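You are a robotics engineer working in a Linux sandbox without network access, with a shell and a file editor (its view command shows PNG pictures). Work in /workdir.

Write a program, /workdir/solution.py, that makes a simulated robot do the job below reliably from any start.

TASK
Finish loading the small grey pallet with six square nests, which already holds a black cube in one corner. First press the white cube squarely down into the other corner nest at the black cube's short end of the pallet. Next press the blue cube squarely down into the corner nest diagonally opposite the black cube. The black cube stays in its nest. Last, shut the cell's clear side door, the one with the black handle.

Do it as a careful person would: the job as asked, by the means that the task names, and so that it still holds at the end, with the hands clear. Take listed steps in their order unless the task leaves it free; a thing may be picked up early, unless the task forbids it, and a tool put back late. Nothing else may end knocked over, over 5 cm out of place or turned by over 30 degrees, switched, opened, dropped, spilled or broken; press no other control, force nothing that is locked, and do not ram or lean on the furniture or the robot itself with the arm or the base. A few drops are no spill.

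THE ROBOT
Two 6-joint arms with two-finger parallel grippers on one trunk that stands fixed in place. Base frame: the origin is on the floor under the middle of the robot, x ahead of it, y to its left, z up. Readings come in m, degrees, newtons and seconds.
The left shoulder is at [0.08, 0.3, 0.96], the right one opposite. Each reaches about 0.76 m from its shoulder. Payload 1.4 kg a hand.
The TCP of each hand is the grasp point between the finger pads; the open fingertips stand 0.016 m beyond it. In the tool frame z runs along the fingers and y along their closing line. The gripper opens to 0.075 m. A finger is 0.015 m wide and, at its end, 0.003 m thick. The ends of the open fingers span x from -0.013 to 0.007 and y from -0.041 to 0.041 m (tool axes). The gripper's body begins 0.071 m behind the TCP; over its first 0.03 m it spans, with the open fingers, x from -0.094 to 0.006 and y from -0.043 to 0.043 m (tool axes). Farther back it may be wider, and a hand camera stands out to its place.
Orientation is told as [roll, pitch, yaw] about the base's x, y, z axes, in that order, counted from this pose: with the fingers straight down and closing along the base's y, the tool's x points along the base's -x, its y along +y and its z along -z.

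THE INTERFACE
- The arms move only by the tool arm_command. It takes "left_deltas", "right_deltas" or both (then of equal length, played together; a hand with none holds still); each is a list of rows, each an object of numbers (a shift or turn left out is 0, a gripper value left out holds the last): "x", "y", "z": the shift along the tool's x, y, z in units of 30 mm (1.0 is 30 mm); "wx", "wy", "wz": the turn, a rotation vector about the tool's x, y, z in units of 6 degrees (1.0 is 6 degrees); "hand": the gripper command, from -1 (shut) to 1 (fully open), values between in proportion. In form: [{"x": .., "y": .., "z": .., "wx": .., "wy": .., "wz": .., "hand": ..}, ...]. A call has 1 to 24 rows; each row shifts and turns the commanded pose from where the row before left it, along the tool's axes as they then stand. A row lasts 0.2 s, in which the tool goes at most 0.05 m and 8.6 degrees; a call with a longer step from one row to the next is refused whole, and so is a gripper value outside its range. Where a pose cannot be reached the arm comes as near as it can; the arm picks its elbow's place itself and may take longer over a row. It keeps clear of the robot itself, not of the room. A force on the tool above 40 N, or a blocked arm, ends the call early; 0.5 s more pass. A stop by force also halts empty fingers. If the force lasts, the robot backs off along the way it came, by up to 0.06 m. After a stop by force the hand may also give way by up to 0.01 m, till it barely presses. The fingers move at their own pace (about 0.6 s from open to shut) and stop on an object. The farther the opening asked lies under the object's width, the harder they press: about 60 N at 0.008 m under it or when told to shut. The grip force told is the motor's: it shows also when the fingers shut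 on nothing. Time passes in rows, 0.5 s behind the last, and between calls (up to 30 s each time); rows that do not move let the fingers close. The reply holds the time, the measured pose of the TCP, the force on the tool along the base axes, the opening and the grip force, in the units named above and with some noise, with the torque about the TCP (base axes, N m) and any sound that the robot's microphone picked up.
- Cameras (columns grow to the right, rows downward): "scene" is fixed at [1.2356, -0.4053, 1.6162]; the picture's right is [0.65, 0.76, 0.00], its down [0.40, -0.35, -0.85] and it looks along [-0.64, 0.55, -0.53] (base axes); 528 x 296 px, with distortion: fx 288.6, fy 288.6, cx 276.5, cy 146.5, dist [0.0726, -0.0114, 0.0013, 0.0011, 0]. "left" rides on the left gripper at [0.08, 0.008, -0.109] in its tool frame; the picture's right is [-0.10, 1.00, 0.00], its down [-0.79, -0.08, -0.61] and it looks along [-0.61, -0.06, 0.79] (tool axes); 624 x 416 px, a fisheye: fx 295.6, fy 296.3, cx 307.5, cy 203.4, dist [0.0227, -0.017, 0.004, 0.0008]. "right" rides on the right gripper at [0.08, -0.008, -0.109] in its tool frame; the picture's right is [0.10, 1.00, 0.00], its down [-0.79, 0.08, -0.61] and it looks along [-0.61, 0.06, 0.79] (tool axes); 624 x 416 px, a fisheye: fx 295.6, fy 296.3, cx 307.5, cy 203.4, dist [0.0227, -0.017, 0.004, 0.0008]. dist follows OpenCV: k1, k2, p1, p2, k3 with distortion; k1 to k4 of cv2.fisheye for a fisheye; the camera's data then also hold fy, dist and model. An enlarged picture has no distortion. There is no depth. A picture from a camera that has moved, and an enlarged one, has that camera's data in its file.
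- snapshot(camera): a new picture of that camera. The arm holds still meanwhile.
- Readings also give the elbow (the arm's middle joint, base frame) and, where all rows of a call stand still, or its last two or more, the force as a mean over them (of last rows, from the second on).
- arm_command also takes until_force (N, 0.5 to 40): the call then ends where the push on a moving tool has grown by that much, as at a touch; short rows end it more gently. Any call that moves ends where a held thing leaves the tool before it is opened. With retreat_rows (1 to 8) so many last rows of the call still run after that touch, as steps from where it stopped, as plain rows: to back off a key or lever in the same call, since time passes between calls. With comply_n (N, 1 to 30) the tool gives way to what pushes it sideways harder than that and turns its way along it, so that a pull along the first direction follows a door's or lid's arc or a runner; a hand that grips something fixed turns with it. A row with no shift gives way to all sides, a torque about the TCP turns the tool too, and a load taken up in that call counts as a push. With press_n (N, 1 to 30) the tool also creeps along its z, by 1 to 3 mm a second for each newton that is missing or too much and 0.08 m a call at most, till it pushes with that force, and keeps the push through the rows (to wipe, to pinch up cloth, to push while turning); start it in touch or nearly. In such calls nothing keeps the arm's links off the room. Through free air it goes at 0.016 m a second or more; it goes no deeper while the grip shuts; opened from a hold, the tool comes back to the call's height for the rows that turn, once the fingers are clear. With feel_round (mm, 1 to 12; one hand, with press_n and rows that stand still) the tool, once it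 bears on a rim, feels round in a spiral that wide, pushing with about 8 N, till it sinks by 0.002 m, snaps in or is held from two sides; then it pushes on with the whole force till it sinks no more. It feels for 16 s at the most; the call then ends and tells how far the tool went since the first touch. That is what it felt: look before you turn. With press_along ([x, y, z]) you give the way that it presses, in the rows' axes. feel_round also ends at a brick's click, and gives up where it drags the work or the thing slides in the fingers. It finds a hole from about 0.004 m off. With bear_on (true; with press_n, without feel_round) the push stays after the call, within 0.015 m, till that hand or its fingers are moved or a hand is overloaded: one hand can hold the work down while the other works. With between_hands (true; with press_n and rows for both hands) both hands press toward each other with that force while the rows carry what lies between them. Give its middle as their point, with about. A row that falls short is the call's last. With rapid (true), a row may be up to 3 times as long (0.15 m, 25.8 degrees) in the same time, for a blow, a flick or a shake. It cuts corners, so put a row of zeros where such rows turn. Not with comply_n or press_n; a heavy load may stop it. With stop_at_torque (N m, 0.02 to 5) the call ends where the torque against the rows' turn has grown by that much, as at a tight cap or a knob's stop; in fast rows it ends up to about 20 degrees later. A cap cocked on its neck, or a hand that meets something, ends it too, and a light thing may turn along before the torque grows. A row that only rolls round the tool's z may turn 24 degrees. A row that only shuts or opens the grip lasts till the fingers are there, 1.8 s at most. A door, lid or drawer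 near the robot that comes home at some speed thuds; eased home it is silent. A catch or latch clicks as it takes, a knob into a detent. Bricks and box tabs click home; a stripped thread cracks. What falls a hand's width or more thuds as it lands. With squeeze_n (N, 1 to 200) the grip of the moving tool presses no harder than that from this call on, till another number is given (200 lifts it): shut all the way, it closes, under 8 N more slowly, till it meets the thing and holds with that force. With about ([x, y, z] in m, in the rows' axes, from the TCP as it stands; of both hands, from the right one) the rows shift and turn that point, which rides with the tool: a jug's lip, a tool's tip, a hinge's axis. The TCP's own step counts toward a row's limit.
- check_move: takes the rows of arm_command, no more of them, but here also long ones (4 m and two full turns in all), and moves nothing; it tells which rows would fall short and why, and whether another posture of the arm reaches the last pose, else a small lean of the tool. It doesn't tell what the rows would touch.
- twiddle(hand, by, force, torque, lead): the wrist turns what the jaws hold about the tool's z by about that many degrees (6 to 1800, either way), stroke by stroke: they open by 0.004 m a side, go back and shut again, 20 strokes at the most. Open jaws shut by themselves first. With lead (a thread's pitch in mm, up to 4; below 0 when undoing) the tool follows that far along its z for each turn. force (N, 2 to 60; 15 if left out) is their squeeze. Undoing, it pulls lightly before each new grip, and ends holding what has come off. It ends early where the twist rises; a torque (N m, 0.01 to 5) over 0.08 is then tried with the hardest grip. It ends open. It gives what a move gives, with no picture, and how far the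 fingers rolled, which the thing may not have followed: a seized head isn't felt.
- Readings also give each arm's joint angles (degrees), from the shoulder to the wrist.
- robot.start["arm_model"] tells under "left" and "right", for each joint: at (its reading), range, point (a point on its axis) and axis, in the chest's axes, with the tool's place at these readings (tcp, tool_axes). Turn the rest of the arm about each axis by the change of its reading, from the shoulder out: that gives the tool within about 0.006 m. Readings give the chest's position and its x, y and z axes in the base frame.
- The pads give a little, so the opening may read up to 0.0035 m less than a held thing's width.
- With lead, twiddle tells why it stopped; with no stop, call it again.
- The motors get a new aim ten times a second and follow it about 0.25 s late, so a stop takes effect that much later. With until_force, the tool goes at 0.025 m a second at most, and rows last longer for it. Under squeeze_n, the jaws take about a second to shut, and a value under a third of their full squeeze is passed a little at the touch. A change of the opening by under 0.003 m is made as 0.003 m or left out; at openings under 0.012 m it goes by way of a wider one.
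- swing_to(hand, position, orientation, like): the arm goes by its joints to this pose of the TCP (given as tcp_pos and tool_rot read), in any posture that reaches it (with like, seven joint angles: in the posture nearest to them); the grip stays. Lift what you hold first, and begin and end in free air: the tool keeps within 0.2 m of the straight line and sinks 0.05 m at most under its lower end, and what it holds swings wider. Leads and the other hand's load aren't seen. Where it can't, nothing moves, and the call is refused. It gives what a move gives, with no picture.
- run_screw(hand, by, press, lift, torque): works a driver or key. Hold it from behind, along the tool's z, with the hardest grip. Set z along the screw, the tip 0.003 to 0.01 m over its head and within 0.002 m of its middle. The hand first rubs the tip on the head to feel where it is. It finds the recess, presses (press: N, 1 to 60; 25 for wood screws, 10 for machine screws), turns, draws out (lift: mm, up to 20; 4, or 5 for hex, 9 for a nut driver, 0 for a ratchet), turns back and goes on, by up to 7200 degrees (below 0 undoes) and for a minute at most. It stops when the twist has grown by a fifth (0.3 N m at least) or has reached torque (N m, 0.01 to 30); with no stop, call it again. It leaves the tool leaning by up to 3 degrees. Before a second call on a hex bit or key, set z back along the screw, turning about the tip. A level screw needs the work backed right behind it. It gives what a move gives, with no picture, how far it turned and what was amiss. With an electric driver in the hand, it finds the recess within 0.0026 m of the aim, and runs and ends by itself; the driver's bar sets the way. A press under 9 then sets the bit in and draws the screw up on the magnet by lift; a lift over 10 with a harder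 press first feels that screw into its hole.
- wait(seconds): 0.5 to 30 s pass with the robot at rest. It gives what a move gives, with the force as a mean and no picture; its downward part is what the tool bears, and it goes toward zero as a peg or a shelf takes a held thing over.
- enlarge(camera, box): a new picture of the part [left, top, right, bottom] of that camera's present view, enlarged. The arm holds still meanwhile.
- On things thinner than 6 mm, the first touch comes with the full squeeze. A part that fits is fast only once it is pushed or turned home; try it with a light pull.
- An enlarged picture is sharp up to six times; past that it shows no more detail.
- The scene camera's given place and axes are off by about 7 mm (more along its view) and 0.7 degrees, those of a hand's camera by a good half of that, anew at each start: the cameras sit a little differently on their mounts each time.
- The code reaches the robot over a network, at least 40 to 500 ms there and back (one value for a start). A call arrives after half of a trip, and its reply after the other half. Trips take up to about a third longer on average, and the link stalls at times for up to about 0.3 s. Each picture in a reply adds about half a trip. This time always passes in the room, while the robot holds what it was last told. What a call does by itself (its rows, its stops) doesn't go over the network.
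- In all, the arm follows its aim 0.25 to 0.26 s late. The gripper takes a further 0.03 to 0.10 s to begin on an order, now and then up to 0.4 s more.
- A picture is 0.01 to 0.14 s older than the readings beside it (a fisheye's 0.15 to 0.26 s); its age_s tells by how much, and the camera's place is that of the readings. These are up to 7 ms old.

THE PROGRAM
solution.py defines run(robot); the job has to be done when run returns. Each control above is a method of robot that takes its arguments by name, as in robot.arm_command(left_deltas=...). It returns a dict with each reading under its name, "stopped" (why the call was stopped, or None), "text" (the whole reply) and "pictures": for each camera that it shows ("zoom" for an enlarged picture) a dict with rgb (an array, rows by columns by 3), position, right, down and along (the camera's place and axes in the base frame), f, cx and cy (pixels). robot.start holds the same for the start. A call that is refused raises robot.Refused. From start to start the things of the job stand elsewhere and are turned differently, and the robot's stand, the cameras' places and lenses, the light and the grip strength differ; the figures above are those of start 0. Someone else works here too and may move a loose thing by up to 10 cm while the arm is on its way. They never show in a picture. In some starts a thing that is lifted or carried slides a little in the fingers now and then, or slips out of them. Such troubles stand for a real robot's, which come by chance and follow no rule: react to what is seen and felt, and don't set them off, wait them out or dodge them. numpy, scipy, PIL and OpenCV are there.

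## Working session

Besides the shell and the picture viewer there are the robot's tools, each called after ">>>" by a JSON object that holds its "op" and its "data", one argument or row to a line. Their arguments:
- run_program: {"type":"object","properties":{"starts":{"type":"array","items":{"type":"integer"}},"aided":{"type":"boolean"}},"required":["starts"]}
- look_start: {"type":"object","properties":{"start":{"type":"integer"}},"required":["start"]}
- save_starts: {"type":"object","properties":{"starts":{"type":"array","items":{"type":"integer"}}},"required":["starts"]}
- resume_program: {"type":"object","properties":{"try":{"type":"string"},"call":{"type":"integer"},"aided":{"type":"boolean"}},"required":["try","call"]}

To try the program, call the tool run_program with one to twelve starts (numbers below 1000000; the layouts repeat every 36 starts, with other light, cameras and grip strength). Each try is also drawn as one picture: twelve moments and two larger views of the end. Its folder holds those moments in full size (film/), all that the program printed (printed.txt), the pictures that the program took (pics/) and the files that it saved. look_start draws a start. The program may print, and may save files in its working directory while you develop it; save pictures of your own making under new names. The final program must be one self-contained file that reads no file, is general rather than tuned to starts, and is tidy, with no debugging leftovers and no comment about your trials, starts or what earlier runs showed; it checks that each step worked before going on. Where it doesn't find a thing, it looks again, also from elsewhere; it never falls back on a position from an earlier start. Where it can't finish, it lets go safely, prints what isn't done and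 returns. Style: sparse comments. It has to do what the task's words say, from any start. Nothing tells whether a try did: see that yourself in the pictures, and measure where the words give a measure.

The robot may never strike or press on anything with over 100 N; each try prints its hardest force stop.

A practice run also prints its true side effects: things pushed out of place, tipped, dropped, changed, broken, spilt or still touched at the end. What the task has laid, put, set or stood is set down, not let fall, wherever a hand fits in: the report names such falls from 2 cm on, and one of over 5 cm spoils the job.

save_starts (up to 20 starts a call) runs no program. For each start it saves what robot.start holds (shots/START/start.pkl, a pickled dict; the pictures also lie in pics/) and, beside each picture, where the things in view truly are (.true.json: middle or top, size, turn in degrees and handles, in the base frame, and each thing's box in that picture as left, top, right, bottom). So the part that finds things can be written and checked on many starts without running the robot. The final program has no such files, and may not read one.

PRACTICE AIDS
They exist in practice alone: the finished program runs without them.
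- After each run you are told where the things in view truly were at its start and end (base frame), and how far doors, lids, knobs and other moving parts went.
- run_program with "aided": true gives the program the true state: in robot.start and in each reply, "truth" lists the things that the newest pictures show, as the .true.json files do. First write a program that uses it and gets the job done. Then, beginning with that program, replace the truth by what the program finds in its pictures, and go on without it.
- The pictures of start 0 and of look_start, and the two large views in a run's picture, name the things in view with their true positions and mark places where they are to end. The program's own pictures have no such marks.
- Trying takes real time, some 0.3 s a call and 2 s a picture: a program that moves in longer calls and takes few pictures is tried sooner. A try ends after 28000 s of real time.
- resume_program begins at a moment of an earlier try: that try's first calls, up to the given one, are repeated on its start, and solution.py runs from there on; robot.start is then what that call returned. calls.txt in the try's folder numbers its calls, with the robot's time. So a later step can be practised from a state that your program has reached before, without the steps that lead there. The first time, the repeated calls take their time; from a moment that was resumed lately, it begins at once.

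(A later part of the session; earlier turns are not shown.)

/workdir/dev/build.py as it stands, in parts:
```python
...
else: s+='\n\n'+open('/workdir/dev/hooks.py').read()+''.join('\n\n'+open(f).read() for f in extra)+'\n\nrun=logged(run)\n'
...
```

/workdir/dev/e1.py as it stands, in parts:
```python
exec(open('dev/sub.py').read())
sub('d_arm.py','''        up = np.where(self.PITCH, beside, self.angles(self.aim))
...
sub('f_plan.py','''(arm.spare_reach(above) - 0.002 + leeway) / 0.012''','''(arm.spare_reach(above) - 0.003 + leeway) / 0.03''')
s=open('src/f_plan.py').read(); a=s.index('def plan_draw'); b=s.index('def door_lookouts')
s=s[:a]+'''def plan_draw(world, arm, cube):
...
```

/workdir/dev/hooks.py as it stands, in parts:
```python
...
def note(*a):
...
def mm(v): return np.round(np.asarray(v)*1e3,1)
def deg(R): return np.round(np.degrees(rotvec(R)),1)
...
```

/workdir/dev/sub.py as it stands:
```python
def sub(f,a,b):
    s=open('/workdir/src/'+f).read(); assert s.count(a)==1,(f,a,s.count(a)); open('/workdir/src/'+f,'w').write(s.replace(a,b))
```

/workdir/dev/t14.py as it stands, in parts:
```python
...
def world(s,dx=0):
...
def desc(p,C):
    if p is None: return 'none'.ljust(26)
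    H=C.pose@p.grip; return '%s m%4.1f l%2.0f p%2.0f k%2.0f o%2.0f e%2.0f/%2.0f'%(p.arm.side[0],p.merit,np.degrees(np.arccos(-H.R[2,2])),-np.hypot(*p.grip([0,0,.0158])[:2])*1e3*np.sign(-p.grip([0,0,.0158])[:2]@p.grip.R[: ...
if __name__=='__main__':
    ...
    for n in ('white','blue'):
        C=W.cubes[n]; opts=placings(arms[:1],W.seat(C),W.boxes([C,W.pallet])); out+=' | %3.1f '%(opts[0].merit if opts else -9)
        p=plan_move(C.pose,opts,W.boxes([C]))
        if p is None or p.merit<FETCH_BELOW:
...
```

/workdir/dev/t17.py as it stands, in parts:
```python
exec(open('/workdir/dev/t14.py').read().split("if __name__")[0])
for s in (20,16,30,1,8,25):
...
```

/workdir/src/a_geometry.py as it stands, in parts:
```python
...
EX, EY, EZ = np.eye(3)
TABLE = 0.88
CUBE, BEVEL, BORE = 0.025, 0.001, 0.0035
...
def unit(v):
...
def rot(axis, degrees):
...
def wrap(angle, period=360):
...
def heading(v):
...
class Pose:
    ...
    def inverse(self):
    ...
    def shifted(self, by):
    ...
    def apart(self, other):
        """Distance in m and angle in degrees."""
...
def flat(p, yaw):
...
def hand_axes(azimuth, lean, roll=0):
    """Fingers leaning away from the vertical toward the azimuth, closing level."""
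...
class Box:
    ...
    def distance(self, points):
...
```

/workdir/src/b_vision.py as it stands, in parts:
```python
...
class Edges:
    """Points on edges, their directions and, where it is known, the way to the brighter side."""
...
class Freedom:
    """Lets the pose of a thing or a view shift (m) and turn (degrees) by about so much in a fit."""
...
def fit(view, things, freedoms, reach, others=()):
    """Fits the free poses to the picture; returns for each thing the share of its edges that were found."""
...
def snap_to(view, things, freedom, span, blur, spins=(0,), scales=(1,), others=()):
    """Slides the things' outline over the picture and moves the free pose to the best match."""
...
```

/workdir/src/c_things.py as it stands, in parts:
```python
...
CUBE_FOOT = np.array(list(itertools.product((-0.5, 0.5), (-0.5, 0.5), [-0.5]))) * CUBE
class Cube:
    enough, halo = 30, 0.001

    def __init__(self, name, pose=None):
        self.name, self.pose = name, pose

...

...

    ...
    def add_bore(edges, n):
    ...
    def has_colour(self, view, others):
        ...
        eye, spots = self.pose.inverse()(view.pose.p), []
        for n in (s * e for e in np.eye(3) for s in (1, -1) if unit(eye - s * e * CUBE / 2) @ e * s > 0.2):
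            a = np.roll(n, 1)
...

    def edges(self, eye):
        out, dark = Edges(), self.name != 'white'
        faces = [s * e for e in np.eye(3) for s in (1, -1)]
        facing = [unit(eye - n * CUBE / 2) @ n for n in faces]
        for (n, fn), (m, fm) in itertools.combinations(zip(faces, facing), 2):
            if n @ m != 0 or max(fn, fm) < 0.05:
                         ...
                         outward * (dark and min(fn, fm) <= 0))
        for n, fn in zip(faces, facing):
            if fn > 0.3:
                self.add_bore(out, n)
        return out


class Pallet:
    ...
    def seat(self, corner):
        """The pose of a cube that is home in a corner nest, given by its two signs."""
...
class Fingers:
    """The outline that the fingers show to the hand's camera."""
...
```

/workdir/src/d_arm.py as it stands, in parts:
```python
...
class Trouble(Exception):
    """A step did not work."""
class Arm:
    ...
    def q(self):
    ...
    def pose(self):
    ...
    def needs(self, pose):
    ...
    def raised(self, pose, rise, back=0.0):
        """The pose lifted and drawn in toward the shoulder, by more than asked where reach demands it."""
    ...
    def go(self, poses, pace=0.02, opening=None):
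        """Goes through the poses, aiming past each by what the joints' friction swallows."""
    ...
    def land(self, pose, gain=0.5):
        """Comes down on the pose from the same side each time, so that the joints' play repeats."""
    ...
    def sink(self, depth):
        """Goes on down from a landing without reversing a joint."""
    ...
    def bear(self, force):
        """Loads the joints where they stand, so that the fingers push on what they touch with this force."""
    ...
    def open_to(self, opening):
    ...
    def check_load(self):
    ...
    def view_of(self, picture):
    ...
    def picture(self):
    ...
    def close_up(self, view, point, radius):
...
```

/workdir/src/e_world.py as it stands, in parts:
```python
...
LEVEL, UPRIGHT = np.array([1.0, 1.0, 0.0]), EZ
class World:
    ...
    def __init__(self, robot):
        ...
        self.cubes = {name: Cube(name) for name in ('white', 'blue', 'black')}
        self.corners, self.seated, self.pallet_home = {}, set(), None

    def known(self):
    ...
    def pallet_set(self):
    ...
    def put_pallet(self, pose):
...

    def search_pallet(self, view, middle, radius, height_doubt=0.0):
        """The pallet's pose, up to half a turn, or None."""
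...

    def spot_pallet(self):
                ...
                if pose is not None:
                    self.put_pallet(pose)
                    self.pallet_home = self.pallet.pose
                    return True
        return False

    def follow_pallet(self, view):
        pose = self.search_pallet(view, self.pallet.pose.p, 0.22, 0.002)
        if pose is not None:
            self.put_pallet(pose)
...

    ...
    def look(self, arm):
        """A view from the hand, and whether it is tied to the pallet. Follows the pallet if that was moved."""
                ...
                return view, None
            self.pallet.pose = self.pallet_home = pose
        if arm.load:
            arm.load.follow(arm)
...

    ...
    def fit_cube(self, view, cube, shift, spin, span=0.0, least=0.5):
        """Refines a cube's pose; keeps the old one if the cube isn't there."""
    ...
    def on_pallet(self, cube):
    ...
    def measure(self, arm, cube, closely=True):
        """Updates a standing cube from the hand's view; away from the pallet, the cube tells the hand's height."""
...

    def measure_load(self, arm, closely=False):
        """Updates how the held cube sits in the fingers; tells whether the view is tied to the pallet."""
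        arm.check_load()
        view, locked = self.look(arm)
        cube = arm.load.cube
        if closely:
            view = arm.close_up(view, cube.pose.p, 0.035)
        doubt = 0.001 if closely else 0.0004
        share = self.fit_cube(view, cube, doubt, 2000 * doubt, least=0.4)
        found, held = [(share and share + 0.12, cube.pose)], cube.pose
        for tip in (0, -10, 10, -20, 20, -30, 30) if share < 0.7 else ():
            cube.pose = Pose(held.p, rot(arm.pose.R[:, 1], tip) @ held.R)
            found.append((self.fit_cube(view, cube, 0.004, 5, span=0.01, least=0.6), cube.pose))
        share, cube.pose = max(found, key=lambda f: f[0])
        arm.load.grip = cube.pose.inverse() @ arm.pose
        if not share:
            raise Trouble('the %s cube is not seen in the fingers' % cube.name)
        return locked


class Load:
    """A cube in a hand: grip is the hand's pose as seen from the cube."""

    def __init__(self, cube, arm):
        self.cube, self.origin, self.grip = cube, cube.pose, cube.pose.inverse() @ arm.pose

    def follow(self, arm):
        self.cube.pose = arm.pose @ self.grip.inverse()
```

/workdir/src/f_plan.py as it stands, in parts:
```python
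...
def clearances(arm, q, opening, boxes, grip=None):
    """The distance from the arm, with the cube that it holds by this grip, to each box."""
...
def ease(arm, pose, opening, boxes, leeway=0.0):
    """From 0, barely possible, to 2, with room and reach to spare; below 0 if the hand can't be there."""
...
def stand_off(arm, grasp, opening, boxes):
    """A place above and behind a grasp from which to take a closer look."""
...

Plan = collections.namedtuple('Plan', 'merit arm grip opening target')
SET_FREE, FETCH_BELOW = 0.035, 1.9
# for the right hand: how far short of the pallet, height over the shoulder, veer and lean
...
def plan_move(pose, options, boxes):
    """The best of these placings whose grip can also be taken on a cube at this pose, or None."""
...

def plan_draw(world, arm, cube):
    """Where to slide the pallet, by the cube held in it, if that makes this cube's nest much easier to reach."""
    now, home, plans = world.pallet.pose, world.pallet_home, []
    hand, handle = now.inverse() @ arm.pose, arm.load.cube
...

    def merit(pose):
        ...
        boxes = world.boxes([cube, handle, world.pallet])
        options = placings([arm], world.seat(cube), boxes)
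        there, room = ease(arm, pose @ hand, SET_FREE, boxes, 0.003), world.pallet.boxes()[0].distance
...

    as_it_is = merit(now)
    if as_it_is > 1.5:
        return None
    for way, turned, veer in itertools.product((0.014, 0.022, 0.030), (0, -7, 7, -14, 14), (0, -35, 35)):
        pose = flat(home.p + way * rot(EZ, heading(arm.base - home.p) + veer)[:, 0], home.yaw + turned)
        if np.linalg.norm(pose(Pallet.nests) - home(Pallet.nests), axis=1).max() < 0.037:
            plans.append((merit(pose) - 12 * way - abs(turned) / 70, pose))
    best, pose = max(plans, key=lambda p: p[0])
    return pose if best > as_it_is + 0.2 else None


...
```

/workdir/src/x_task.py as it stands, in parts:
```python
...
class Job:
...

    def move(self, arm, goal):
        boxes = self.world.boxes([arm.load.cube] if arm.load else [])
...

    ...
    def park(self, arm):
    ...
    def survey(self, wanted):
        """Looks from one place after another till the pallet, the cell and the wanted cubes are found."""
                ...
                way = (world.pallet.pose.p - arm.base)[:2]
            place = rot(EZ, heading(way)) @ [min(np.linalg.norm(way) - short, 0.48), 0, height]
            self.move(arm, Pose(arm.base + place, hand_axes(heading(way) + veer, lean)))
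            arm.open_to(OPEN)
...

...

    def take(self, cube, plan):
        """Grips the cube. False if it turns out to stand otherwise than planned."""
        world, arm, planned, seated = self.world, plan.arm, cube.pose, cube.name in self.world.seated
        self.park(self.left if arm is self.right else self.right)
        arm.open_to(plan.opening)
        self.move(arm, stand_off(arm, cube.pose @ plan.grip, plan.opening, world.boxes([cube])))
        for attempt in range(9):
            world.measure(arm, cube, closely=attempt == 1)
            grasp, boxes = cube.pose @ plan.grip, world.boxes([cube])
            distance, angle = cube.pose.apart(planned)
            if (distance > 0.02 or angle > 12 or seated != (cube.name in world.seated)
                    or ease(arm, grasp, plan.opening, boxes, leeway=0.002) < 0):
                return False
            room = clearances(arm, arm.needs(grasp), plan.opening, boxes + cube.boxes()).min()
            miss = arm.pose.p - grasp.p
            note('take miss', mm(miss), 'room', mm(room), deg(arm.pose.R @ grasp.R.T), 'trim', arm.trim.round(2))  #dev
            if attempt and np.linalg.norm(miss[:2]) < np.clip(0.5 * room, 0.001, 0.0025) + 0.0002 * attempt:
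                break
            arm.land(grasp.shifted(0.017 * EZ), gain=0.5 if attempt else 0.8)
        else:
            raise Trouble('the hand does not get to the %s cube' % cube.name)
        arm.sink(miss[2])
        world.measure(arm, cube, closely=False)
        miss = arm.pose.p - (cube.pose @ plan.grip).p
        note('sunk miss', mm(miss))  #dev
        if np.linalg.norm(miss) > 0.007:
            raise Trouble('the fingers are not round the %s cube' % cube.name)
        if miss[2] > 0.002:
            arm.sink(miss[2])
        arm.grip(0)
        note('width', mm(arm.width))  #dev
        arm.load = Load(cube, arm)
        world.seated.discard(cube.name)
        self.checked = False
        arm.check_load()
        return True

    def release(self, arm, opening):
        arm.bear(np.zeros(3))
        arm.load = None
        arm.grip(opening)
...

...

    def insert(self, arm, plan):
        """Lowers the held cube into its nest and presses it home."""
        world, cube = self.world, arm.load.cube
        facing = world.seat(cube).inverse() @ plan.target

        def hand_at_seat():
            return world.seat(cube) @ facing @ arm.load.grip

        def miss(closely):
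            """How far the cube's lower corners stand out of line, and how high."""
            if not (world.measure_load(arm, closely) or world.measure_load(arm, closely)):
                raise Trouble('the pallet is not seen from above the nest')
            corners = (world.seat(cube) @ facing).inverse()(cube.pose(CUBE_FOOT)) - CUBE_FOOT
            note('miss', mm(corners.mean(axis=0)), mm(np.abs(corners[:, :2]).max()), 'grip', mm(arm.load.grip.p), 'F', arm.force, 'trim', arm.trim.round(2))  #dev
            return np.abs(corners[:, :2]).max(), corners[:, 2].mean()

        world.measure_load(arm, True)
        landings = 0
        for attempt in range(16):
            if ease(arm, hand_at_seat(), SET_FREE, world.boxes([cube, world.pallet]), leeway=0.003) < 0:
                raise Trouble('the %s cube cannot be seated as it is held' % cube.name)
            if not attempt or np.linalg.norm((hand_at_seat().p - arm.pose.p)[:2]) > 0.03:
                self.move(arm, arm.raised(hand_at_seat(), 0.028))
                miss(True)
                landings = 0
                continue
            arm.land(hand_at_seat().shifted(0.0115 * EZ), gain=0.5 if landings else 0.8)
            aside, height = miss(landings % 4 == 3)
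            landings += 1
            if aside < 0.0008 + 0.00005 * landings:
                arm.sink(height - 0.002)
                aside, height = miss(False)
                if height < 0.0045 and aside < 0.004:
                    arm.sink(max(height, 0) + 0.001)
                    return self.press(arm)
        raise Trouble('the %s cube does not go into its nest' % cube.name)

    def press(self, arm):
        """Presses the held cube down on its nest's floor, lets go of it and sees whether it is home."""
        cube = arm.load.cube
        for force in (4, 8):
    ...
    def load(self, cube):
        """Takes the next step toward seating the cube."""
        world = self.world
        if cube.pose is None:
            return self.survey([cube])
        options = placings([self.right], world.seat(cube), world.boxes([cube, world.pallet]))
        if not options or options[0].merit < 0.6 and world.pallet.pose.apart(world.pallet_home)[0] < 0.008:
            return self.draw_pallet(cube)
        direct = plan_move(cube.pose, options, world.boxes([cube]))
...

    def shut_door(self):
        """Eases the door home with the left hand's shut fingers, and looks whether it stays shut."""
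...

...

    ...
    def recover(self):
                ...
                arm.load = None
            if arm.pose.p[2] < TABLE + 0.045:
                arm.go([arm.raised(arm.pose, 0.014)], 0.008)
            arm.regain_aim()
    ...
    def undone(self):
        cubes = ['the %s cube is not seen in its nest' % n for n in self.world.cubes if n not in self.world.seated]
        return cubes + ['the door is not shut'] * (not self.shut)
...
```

```bash
cd /workdir && cat > dev/e2.py <<'E'
exec(open('dev/sub.py').read())
s=open('src/f_plan.py').read(); a=s.index("Plan = collections"); b=s.index('def plan_draw')
s=s[:a]+'''# grip and grasp are the hand's pose as seen from the cube: once it is held, and as it stands before
Plan = collections.namedtuple('Plan', 'merit arm grip target grasp opening', defaults=(None, None))
SET_FREE = 0.035
SKEWS = (0, -12, 12, -24, 24, -35, 35)
# for the right hand: how far short of the pallet, height over the shoulder, veer and lean
LOOKOUTS = ((0.13, 0.09, 8, 32), (0.13, 0.13, 25, 40), (0.15, 0.09, -15, 40), (0.2, 0.07, 5, 20), (0.16, 0.11, 12, 28))


def best_of(plans):
    return max(plans, key=lambda plan: plan.merit, default=None)


def grips(loose=False):
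    """Ways to hold a cube from its -x side, with their merit. Loose ones will only do to fetch it."""
    for lean, past_middle in itertools.product((24, 30, 36, 41, 45, 48, 51, 53, 55, 57, 59),
                                               (0.007, 0.003, -0.001) + (-0.005,) * loose):
        tips = hand_axes(0, lean) @ [Fingers.face, 0, Fingers.tip]
        place = [past_middle - Fingers.tip * np.sin(np.radians(lean)), 0, -0.002 - tips[2]]
        yield -((lean - 41) / 22) ** 2 - 60 * (0.007 - past_middle), Pose(place, hand_axes(0, lean))


def with_grasp(plan, pose, boxes, skews=SKEWS):
    """The plan with the easiest way to get its grip on a cube at this pose; closing fingers turn a cube square."""
    arm, best = plan.arm, plan._replace(merit=-np.inf)
    outward, tips = heading(pose.p - arm.base), plan.grip([0, 0, Fingers.tip])[0]
    for skew, quarter in itertools.product(skews, range(0, 360, 90)):
        if abs(wrap(pose.yaw + quarter + skew - outward)) > 80:
            continue
        grasp = flat((0, 0, 0), quarter + skew) @ plan.grip
        width = (CUBE - 2 * BEVEL) * np.abs(grasp.R[:, 1]).sum() + 2 * BEVEL
        for spare, cost in ((0.021, 0), (0.011, 0.3), (0.006, 0.8)):
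            merit = plan.merit - cost - abs(skew) * (0.02 + 3 * (0.007 - tips))
            if merit + 2 > best.merit:
                there = ease(arm, pose @ grasp, width + spare, boxes)
                if there >= 0 and merit + there > best.merit:
                    best = plan._replace(merit=merit + there, grasp=grasp, opening=width + spare)
    return best


def takings(plans, pose, boxes, skews=SKEWS):
    """Those of the plans that can be begun on a cube at this pose, best first."""
    plans = [with_grasp(plan, pose, boxes, skews) for plan in plans]
    return sorted((plan for plan in plans if plan.grasp), key=lambda plan: -plan.merit)


def placings(arm, seat, boxes):
    """The ways to hold a cube in this seat, best first."""
    plans = []
    for (merit, grip), quarter in itertools.product(grips(), range(0, 360, 90)):
        target = seat @ flat((0, 0, 0), quarter)
        there = ease(arm, target @ grip, SET_FREE, boxes)
        if there >= 0:
            plans.append(Plan(merit + there, arm, grip, target))
    return sorted(plans, key=lambda plan: -plan.merit)


def free_spots(world, cube):
    """Places on the bench where the cube can stand well apart from all else, nearest first."""
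    boxes = [box for thing in world.known() if thing not in (cube, world.cell) for box in thing.boxes()]
    spots = [world.cell.pose([x, y, CUBE / 2]) for x in np.arange(0.02, 0.45, 0.025) for y in np.arange(-0.23, -0.06, 0.025)]
    spots = [p for p in spots if min(box.distance(p) for box in boxes) > 0.04]
    return sorted(spots, key=lambda p: np.linalg.norm(p - cube.pose.p))


def resting_place(world, arm):
    """Where the held cube can be set down."""
    load, boxes = arm.load, world.boxes([arm.load.cube])
    places = (flat(spot, load.cube.pose.yaw) for spot in free_spots(world, load.cube))
    return next((place for place in places if ease(arm, place @ load.grip, 0.05, boxes) > 0.3), load.origin)


def plan_fetch(world, arms, cube, options):
    """A move of the cube to a place from which one of these placings can be made, or None."""
    boxes, plans = world.boxes([cube]), []
    takes = takings([Plan(merit, arm, grip, None) for arm in arms for merit, grip in grips(True)], cube.pose, boxes)
    for take in takes[:3]:
        yaw = heading((cube.pose @ take.grasp).R[:, 1]) - 90
        for spot, turned in itertools.product(free_spots(world, cube)[:60:2], (0, -15, 15, -30, 30, -45, 45)):
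            target = flat(spot, yaw + turned)
            if ease(take.arm, target @ take.grip, take.opening, boxes) > 0.6:
                cost = 3 * np.linalg.norm(spot - cube.pose.p) + abs(turned) / 150
                plans += [take._replace(merit=take.merit + onward.merit - cost, target=target)
                          for onward in takings(options[:2], target, boxes, (0,))]
        if plans:
            return best_of(plans)
    return None


'''+s[b:]
s=s.replace("placings([arm], world","placings(arm, world").replace('as_it_is > 1.5','as_it_is > 1.3')
open('src/f_plan.py','w').write(s)
E
python3 dev/e2.py
python3 - <<'E'
s=open('/workdir/dev/t14.py').read()
s=s.replace("H=C.pose@p.grip;","H=C.pose@p.grasp;").replace("-np.hypot(*p.grip([0,0,.0158])[:2])*1e3*np.sign(-p.grip([0,0,.0158])[:2]@p.grip.R[:2,2])","p.grip([0,0,.0158])[0]*1e3").replace("heading(p.grip.R[:,1])","heading(p.grasp.R[:,1])")
s=s.replace("placings(arms[:1],","placings(arms[0],").replace("plan_move(C.pose,opts,W.boxes([C]))","best_of(takings(opts,C.pose,W.boxes([C])))").replace("FETCH_BELOW","1.2")
open('/workdir/dev/t14.py','w').write(s)
E
python3 dev/t14.py 0
```

```text
 0 | 2.0 r m 3.9 l48 p 7 k 0 o46 e62/67 | 1.6 r m 3.6 l55 p 7 k 0 o46 e66/57
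 1 | 2.0 r m 3.5 l55 p 7 k 0 o46 e76/75 DRAW [-22.  -2.] -14 | 1.9 r m 2.1 l55 p 7 k35 o55 e45/73
 2 | 2.0 r m 4.0 l41 p 7 k 0 o46 e100/80 | 2.0 r m 3.3 l55 p 7 k 0 o46 e53/80
 3 | 2.0 r m 4.0 l45 p 7 k 0 o46 e61/70 | 1.8 r m 3.2 l55 p 7 k12 o50 e55/66
 4 | 2.0 r m 4.0 l41 p 7 k 0 o46 e75/59 | 1.7 r m 3.7 l53 p 7 k-0 o46 e66/60
 5 | 2.0 r m 4.0 l45 p 7 k 0 o46 e57/74 | 1.8 r m 3.8 l51 p 7 k 0 o46 e60/62
 6 | 2.0 r m 4.0 l41 p 7 k 0 o46 e83/77 | 2.0 r m 3.6 l55 p 7 k 0 o46 e59/82
 7 | 2.0 r m 4.0 l41 p 7 k-0 o46 e70/73 | 1.9 r m 2.5 l55 p 7 k-0 o46 e40/75
 8 | 2.0 (0.3)F r m 1.9 l57 p-1 k-24 o53 e36/83 86,-114 r m 3.9 l45 p 7 k 0 o46 e57/61 | 1.6 r m 2.3 l57 p 7 k-0 o46 e40/63
 9 | 1.8 r m 3.5 l57 p 7 k 0 o46 e67/73 DRAW [-14.  -4.] -14 | 1.8 r m 1.7 l55 p 7 k24 o53 e34/66
10 | 2.0 r m 3.8 l51 p 7 k 0 o46 e62/92 | 2.0 r m 2.9 l55 p 7 k24 o53 e54/82
11 | 2.0 r m 3.6 l55 p 7 k 0 o46 e65/84 | 1.7 r m 3.0 l55 p 7 k24 o53 e55/63
12 | 2.0 r m 4.0 l45 p 7 k-0 o46 e66/65 | 1.7 r m 2.7 l55 p 7 k-12 o50 e48/61
13 | 2.0 r m 4.0 l41 p 7 k 0 o46 e80/77 | 2.0 r m 3.7 l53 p 7 k 0 o46 e57/79
14 | 2.0 r m 4.0 l45 p 7 k-0 o46 e59/67 | 1.8 r m 2.3 l57 p 7 k-24 o53 e49/70
15 | 2.0 r m 4.0 l41 p 7 k 0 o46 e79/78 | 2.0 r m 3.8 l51 p 7 k 0 o46 e60/77
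16 | 1.9 (None)F l m 4.8 l48 p 7 k-35 o55 e67/71 109,-125 r m 3.9 l45 p 7 k 0 o46 e66/57 | 1.8 r m 3.4 l55 p 7 k 0 o46 e55/67
17 | 2.0 r m 4.0 l41 p 7 k-0 o46 e99/61 | 1.6 r m 3.1 l55 p 7 k24 o53 e59/59
18 | 2.0 r m 4.0 l45 p 7 k-0 o46 e89/66 | 1.7 r m 3.7 l53 p 7 k 0 o46 e64/58
19 | 1.8 r m 3.4 l55 p 7 k-0 o46 e55/70 DRAW [-13.  -4.] -14 | 1.8 r m 1.9 l55 p 7 k35 o55 e42/67
20 | 2.0 r m 4.0 l41 p 7 k 0 o46 e62/77 | 2.0 r m 3.7 l51 p 7 k-0 o46 e56/76
21 | 2.0 r m 4.0 l41 p 7 k 0 o46 e73/76 | 2.0 r m 3.8 l51 p 7 k 0 o46 e60/74
22 | 1.8 r m 3.8 l51 p 7 k-0 o46 e66/61 | 1.2 r m 1.5 l57 p 7 k12 o50 e40/53
23 | 2.0 r m 4.0 l45 p 7 k 0 o46 e65/74 | 2.0 r m 3.0 l55 p 7 k-24 o53 e56/77
24 | 2.0 r m 3.8 l51 p 7 k 0 o46 e59/70 | 1.6 r m 3.1 l55 p 7 k12 o50 e54/59
25 | 1.3 r m 3.1 l55 p 7 k 0 o46 e78/51 DRAW [-21.  -6.] -14 | 1.5 r m 1.6 l57 p-1 k-0 o46 e36/61
26 | 1.4 r m 3.0 l55 p 7 k-12 o50 e59/52 DRAW [-22.  -2.] -14 | 1.2 r m 1.7 l57 p-1 k-0 o46 e44/57
27 | 1.8 r m 3.8 l51 p 7 k 0 o46 e70/59 DRAW [-14.  -4.] -14 | 1.7 r m 2.8 l55 p 7 k-24 o53 e52/63
28 | 2.0 (-0.7)F r m 1.1 l51 p-1 k-35 o40 e38/85 90,-35 r m 4.0 l41 p 7 k 0 o46 e66/78 | 2.0 r m 3.7 l53 p 7 k-0 o46 e57/80
29 | 2.0 r m 3.9 l48 p 7 k 0 o46 e61/79 | 1.8 r m 2.3 l55 p 7 k35 o55 e50/69
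30 | 2.0 r m 3.7 l53 p 7 k 0 o46 e107/78 | 1.6 r m 3.6 l55 p 7 k-0 o46 e72/58
31 | 1.9 r m 3.8 l51 p 7 k-0 o46 e60/67 | 1.5 r m 2.8 l55 p 7 k-24 o53 e54/55
32 | 2.0 r m 4.0 l41 p 7 k 0 o46 e88/70 | 1.9 r m 3.4 l53 p 7 k-12 o50 e57/70
33 | 2.0 r m 4.0 l45 p 7 k 0 o46 e67/62 | 1.6 r m 2.4 l55 p 7 k24 o53 e48/59
34 | 2.0 r m 2.7 l55 p-1 k 0 o46 e51/93 | 2.0 r m 2.7 l55 p 7 k-0 o46 e44/78
35 | 2.0 r m 3.5 l53 p 7 k12 o50 e74/95 | 2.0 r m 4.0 l45 p 7 k 0 o46 e57/64
0.8691436648368835
```

```bash
cd /workdir && cat > dev/e3.py <<'E'
exec(open('dev/sub.py').read())
# things
sub('c_things.py','''        for n, fn in zip(faces, facing):
            if fn > 0.3:
                self.add_bore(out, n)
        return out
''','''        return self.bores(eye, out)

    def bores(self, eye, out):
        for n in self.faces:
            if unit(eye - n * CUBE / 2) @ n > 0.3:
                self.add_bore(out, n)
        return out


class Bores(Cube):
    """Only the holes in a cube's faces, which nothing behind the cube can mimic."""
    enough = 8

    def edges(self, eye):
        return self.bores(eye, Edges())
''')
sub('c_things.py','''        faces = [s * e for e in np.eye(3) for s in (1, -1)]
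        facing = [unit(eye - n * CUBE / 2) @ n for n in faces]
        for (n, fn), (m, fm) in itertools.combinations(zip(faces, facing), 2):''','''        facing = [unit(eye - n * CUBE / 2) @ n for n in self.faces]
        for (n, fn), (m, fm) in itertools.combinations(zip(self.faces, facing), 2):''')
sub('c_things.py','''    enough, halo = 30, 0.001
''','''    enough, halo = 30, 0.001
    faces = [side * axis for axis in np.eye(3) for side in (1, -1)]
''')
sub('c_things.py','''(s * e for e in np.eye(3) for s in (1, -1) if unit(eye - s * e * CUBE / 2) @ e * s > 0.2)''','''(n for n in self.faces if unit(eye - n * CUBE / 2) @ n > 0.2)''')
# world
s=open('src/e_world.py').read(); a=s.index("    def measure_load")
s=s[:a]+'''    def measure_load(self, arm, closely=False):
        """Sees how the held cube sits in the fingers; tells whether the view is tied to the pallet."""
        arm.check_load()
        view, locked = self.look(arm)
        cube = arm.load.cube
        bores = Bores(cube.name, cube.pose)
        share = fit(view, [bores], [Freedom(bores, 0.0006, 0)], 3)[0]
        note('  bores %.2f' % share, mm(bores.pose.p - cube.pose.p))  #dev
        if closely or share < 0.7 or bores.pose.apart(cube.pose)[0] > 0.0005:
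            self.fit_load(arm, arm.close_up(view, cube.pose.p, 0.04))
        return locked

    def fit_load(self, arm, view):
        """Finds the held cube anew. It is taken to have tipped only where that fits much better."""
        cube, found = arm.load.cube, []
        held = cube.pose
        for tip in (0, -9, 9, -18, 18, -28, 28):
            cube.pose = Pose(held.p, rot(arm.pose.R[:, 1], tip) @ held.R)
            tilt = 3 if tip else 0.7
            share = self.fit_cube(view, cube, 0.003, (tilt, tilt, 2), span=0.009, least=0.55)
            found.append((share and share - 0.1 * bool(tip) - 0.004 * abs(tip), cube.pose))
            if found[0][0] > 0.8:
                break
        share, cube.pose = max(found, key=lambda f: f[0])
        if not share:
            raise Trouble('the %s cube is not seen in the fingers' % cube.name)
        arm.load.grip = cube.pose.inverse() @ arm.pose


class Load:
    """A cube in a hand: grip is the hand's pose as seen from the cube, whose x axis points away from the hand."""

    def __init__(self, cube, arm):
        hand = cube.pose.inverse() @ arm.pose
        across = unit(hand.R[:, 1] * LEVEL)
        self.cube, self.origin = cube, cube.pose @ flat(across * (across @ hand.p), heading(across) - 90)
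        self.grip = self.origin.inverse() @ arm.pose
        self.follow(arm)

    def follow(self, arm):
        self.cube.pose = arm.pose @ self.grip.inverse()
'''
open('src/e_world.py','w').write(s)
sub('e_world.py','self.corners, self.seated, self.pallet_home = {}, set(), None','self.corners, self.seated, self.homes = {}, set(), []')
sub('e_world.py','''    def search_pallet(self''','''    def note_home(self):
        """Keeps the places where the pallet may have been put by someone else."""
        self.homes = [home for home in self.homes if home.apart(self.pallet.pose)[0] < 0.05] + [self.pallet.pose]

    def search_pallet(self''')
sub('e_world.py','''                    self.pallet_home = self.pallet.pose
                    return True''','''                    self.note_home()
                    return True''')
sub('e_world.py','''            self.pallet.pose = self.pallet_home = pose
''','''            self.put_pallet(pose)
            self.note_home()
''')
sub('e_world.py','''            self.pallet_home = self.pallet.pose
''','''            self.note_home()
''')
sub('e_world.py','''        pose = self.search_pallet(view, self.pallet.pose.p, 0.22, 0.002)
''','''        """Finds the pallet anew, first near where it should be."""
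        trial, scale = Pallet(self.pallet.pose), view.scale(self.pallet.pose.p)
        others = [thing for thing in self.known() if thing is not self.pallet]
        freedom = Freedom(trial, (0.005, 0.005, 0.001), 5 * UPRIGHT)
        snap_to(view, [trial], freedom, 0.008 * scale, max(1, round(0.0012 * scale)), others=others)
        share = fit(view, [trial], [freedom], 0.004 * scale, others)[0]
        note('follow pallet %.2f' % share, mm(trial.pose.p - self.pallet.pose.p), trial.pose.yaw - self.pallet.pose.yaw)  #dev
        if share > 0.7:
            pose = flat((*trial.pose.p[:2], TABLE), trial.pose.yaw)
        else:
            pose = self.search_pallet(view, self.pallet.pose.p, 0.22, 0.002)
''')
# plan
sub('f_plan.py','now, home, plans = world.pallet.pose, world.pallet_home, []','now, plans = world.pallet.pose, []')
sub('f_plan.py','''        pose = flat(home.p + way * rot(EZ, heading(arm.base - home.p) + veer)[:, 0], home.yaw + turned)
        if np.linalg.norm(pose(Pallet.nests) - home(Pallet.nests), axis=1).max() < 0.037:
''','''        pose = flat(now.p + way * rot(EZ, heading(arm.base - now.p) + veer)[:, 0], now.yaw + turned)
        if all(np.linalg.norm(pose(Pallet.nests) - home(Pallet.nests), axis=1).max() < 0.037
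               and pose.apart(home)[1] < 19 for home in world.homes):
''')
sub('f_plan.py','best, pose = max(plans, key=lambda p: p[0])\n    return pose if','best, pose = max(plans, key=lambda p: p[0], default=(-9, None))\n    return pose if')
# task
s=open('src/x_task.py').read(); a=s.index("    def take(self"); b=s.index("    def release(self")
s=s[:a]+'''    def take(self, cube, plan):
        """Grips the cube. False if it turns out to stand otherwise than planned."""
        world, arm, planned, seated = self.world, plan.arm, cube.pose, cube.name in self.world.seated
        self.park(self.left if arm is self.right else self.right)
        arm.open_to(plan.opening)
        self.move(arm, stand_off(arm, cube.pose @ plan.grasp, plan.opening, world.boxes([cube])))
        sinks = 0
        for attempt in range(15):
            world.measure(arm, cube, closely=attempt == 1)
            grasp, boxes = cube.pose @ plan.grasp, world.boxes([cube])
            distance, angle = cube.pose.apart(planned)
            if (distance > 0.02 or angle > 12 or seated != (cube.name in world.seated)
                    or ease(arm, grasp, plan.opening, boxes, leeway=0.002) < 0):
                return False
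            room = clearances(arm, arm.needs(grasp), plan.opening, boxes + cube.boxes()).min()
            miss = arm.pose.p - grasp.p
            note('take miss', mm(miss), 'room', mm(room), deg(arm.pose.R @ grasp.R.T), 'trim', arm.trim.round(2), 'e', arm.q[2].round())  #dev
            allowed = 0.0045 if sinks else np.clip(0.5 * room, 0.001, 0.0025) + 0.0002 * attempt
            if not attempt or np.linalg.norm(miss[:2]) > allowed or (sinks == 3 and miss[2] > 0.002):
                arm.land(grasp.shifted(0.017 * EZ), gain=0.5 if attempt else 0.8)
                sinks = 0
            elif miss[2] > 0.002:
                arm.sink(miss[2])
                sinks += 1
            else:
                self.close_on(arm, cube)
                return True
        raise Trouble('the hand does not get to the %s cube' % cube.name)

    def close_on(self, arm, cube):
        arm.grip(0)
        note('width', mm(arm.width))  #dev
        arm.load = Load(cube, arm)
        self.world.seated.discard(cube.name)
        self.checked = False
        arm.check_load()
        if arm.width > CUBE + 0.002:
            raise Trouble('the %s cube sits askew in the fingers' % cube.name)

'''+s[b:]
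a=s.index("    def insert(self"); b=s.index("    def shut_door(self")
s=s[:a]+'''    def insert(self, arm, plan):
        """Lowers the held cube into its nest and presses it home."""
        world, cube = self.world, arm.load.cube
        facing = world.seat(cube).inverse() @ plan.target

        def hand_at_seat():
            return world.seat(cube) @ facing @ arm.load.grip

        def miss(closely=False):
            """How far the cube's lower corners stand out of line, and how high."""
            if not (world.measure_load(arm, closely) or world.measure_load(arm)):
                raise Trouble('the pallet is not seen from above the nest')
            corners = (world.seat(cube) @ facing).inverse()(cube.pose(CUBE_FOOT)) - CUBE_FOOT
            note('miss', mm(corners.mean(axis=0)), mm(np.abs(corners[:, :2]).max()), 'grip', mm(arm.load.grip.p), 'F', arm.force, 'trim', arm.trim.round(2), 'e', arm.q[2].round())  #dev
            return np.abs(corners[:, :2]).max(), corners[:, 2].mean()

        world.measure_load(arm, closely=True)
        landings = 0
        for attempt in range(18):
            if ease(arm, hand_at_seat(), SET_FREE, world.boxes([cube, world.pallet]), leeway=0.003) < 0:
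                raise Trouble('the %s cube cannot be seated as it is held' % cube.name)
            if not attempt or np.linalg.norm((hand_at_seat().p - arm.pose.p)[:2]) > 0.03:
                self.move(arm, arm.raised(hand_at_seat(), 0.028))
                miss(closely=True)
                landings = 0
                continue
            arm.land(hand_at_seat().shifted(0.0115 * EZ), gain=0.5 if landings else 0.8)
            aside, height = miss()
            landings += 1
            if aside < 0.0008 + 0.00005 * landings:
                arm.sink(height - 0.002)
                aside, height = miss()
                if height < 0.0045 and aside < 0.004 and self.draw_pallet(arm):
                    aside, height = miss()
                if height < 0.0045 and aside < 0.004:
                    arm.sink(max(height, 0) + 0.001)
                    return self.press(arm)
        raise Trouble('the %s cube does not go into its nest' % cube.name)

    def press(self, arm):
        """Presses the held cube down on its nest's floor, lets go of it and sees whether it is home."""
        cube = arm.load.cube
        for force in (4, 8):
            arm.bear(-force * EZ)
        note('press', arm.force)  #dev
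        cube.pose = self.world.seat(cube)
        self.release(arm, SET_FREE)
        self.world.measure(arm, cube, closely=True)

    def draw_pallet(self, arm):
        """Slides the pallet a little nearer, by the cube held in it, if the next nest is hard to reach."""
        world = self.world
        due = [cube for cube in self.due() if cube is not arm.load.cube]
        goal = plan_draw(world, arm, due[0]) if due else None
        if goal is None:
            return False
        target = goal @ world.pallet.pose.inverse() @ arm.load.cube.pose
        slack = 4 * np.sign(round(wrap(goal.yaw - world.pallet.pose.yaw)))
        note('draw', mm(goal.p - world.pallet.pose.p), wrap(goal.yaw - world.pallet.pose.yaw))  #dev
        arm.go([target @ flat((0, 0, 0), slack) @ arm.load.grip, target @ arm.load.grip], 0.003)
        world.put_pallet(goal)
        arm.load.follow(arm)
        world.follow_pallet(arm.view_of(arm.picture()))
        return True

    def bring_nest_in_reach(self, cube):
        world, arm = self.world, self.right
        for handle in world.pallet_set()[:0:-1]:
            boxes = world.boxes([handle])
            plan = best_of(takings(placings(arm, handle.pose, boxes), handle.pose, boxes, (0,)))
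            if plan and not self.take(handle, plan):
                return
            if plan:
                drawn = self.draw_pallet(arm)
                self.press(arm)
                if drawn:
                    return
        raise Trouble('the nest for the %s cube is out of reach' % cube.name)

    def load(self, cube):
        """Takes the next step toward seating the cube."""
        world = self.world
        if cube.pose is None:
            return self.survey([cube])
        options = placings(self.right, world.seat(cube), world.boxes([cube, world.pallet]))
        if not options:
            return self.bring_nest_in_reach(cube)
        direct = best_of(takings(options, cube.pose, world.boxes([cube]), (0,) if world.on_pallet(cube) else SKEWS))
        fetch = None if direct and direct.merit > 1 else plan_fetch(world, [self.right, self.left], cube, options)
        note('== plan', cube.name, [p and (p.arm.side, round(float(p.merit), 1), round(np.degrees(np.arccos(-p.grip.R[2, 2]))), round(p.grip([0, 0, .0158])[0] * 1e3), round(wrap(heading(p.grasp.R[:, 1]), 90)), round(p.opening * 1e3)) for p in (direct, fetch)])  #dev
        if direct and not (fetch and fetch.merit > direct.merit + 3):
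            if self.take(cube, direct):
                self.insert(direct.arm, direct)
        elif not fetch:
            raise Trouble('there is no way to take the %s cube' % cube.name)
        elif fetch.arm is self.left and world.door is None:
            self.view_door()
        elif self.take(cube, fetch):
            self.set_down(fetch.arm, fetch.target)
            world.measure(fetch.arm, cube, closely=False)

'''+s[b:]
open('src/x_task.py','w').write(s)
sub('x_task.py','''        world = self.world
        due = [cube for cube in world.cubes.values() if cube.name not in world.seated]
        if due:
            self.load(due[0])
        elif not self.checked:
            self.survey(list(world.cubes.values()))''','''        if self.due():
            self.load(self.due()[0])
        elif not self.checked:
            self.survey(list(self.world.cubes.values()))''')
sub('x_task.py','''    def move(self, arm, goal):''','''    def due(self):
        return [cube for cube in self.world.cubes.values() if cube.name not in self.world.seated]

    def move(self, arm, goal):''')
sub('x_task.py','''% n for n in self.world.cubes if n not in self.world.seated]''','''% cube.name for cube in self.due()]''')
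sub('x_task.py','''            if arm.pose.p[2] < TABLE + 0.045:
                arm.go([arm.raised(arm.pose, 0.014)], 0.008)''','''            if arm.pose.p[2] < TABLE + 0.045:
                arm.go([arm.raised(arm.pose, 0.018)], 0.008)''')
sub('x_task.py','''min(np.linalg.norm(way) - short, 0.48), 0, height]
            self.move(arm, Pose(arm.base + place, hand_axes(heading(way) + veer, lean)))''','''min(np.linalg.norm(way) - short, 0.46), 0, height]
            self.move(arm, arm.raised(Pose(arm.base + place, hand_axes(heading(way) + veer, lean)), 0))''')
E
python3 dev/e3.py; sed -i 's/W.pallet.pose=W.pallet_home=L\[.pal.\]/W.pallet.pose=L["pal"]; W.homes=[L["pal"]]/' dev/t14.py; python3 dev/t14.py 0 1 25
cat > dev/s.py <<'E'
import sys,re,glob
for run in sorted(sum([glob.glob('/workdir/runs/%s*'%a) for a in sys.argv[1:]],[])):
    out=[]; locks=[]
    for l in open(run+'/notes.txt'):
        l=re.sub(r'\s+',' ',l.strip()).replace('[ ','['); f=lambda: re.findall(r'-?\d+\.?\d*',l)
        if l.startswith('lock'): locks.append(float(f()[0]))
        if l.startswith('== plan'): out.append('\n  '+re.sub(r"array|[\(\)' ]|== plan|,None|right,",'',l.replace(', None','')))
        elif l.startswith('take miss'): v=list(map(float,f()[:3])); out.append(' %.0f/%.0f'%((v[0]**2+v[1]**2)**.5,v[2]) if v[2]<33 else ''); e=f()[-1]
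        elif l.startswith('width'): out.append(' e%s w%s |'%(e,f()[0]))
        elif l.startswith('miss'): out.append(' %s/%.0f'%(f()[3],float(f()[2]))); e=f()[-1]
        elif l.startswith('press'): out.append(' e'+e)
        elif l.startswith('draw'): out.append(' DRAW')
        elif l.startswith('follow'): out.append(' follow(%s)'%','.join(x[:5] for x in f()))
        elif l.startswith('bores') and (float(f()[0])<.7 or max(abs(float(x)) for x in f()[1:])>.45): out.append(' b')
        elif l.startswith('seat'): out.append(' S'+l[l.index('['):l.index(']')+1].replace(' ',','))
        elif l.startswith('TROUBLE'): out.append('\n  !!'+l[8:90]+' ')
        elif l.startswith('door'): out.append(' door(%s,%s)'%(f()[2][:4],f()[3][:5]))
        elif l.startswith('push'): push=' push%s/%s'%tuple(f()[:2]); out[-1:]=[push] if out[-1].startswith(' push') else [out[-1],push]
        elif 'heard' in l: out.append('<'+l[l.index('heard')+7:][:25].strip("']")+'>')
        elif l.startswith('calibrate') and float(f()[0])<.8: out.append(l)
        elif 'Error' in l: out.append(l[:150])
    print(run.split('/')[-1],'locks',len(locks),sorted(locks)[:4],''.join(out))
E
python3 dev/build.py
```

```text
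 1 | 2.0 r m 3.5 l55 p 7 k 0 o46 e76/75 DRAW [-22.  -2.] -14 | 1.9 r m 2.1 l55 p 7 k35 o55 e45/73
25 | 1.3 r m 3.1 l55 p 7 k 0 o46 e78/51 DRAW [-21.  -6.] -14 | 1.5 r m 1.6 l57 p-1 k-0 o46 e36/61
0.08047631714079115
1691 lines
```

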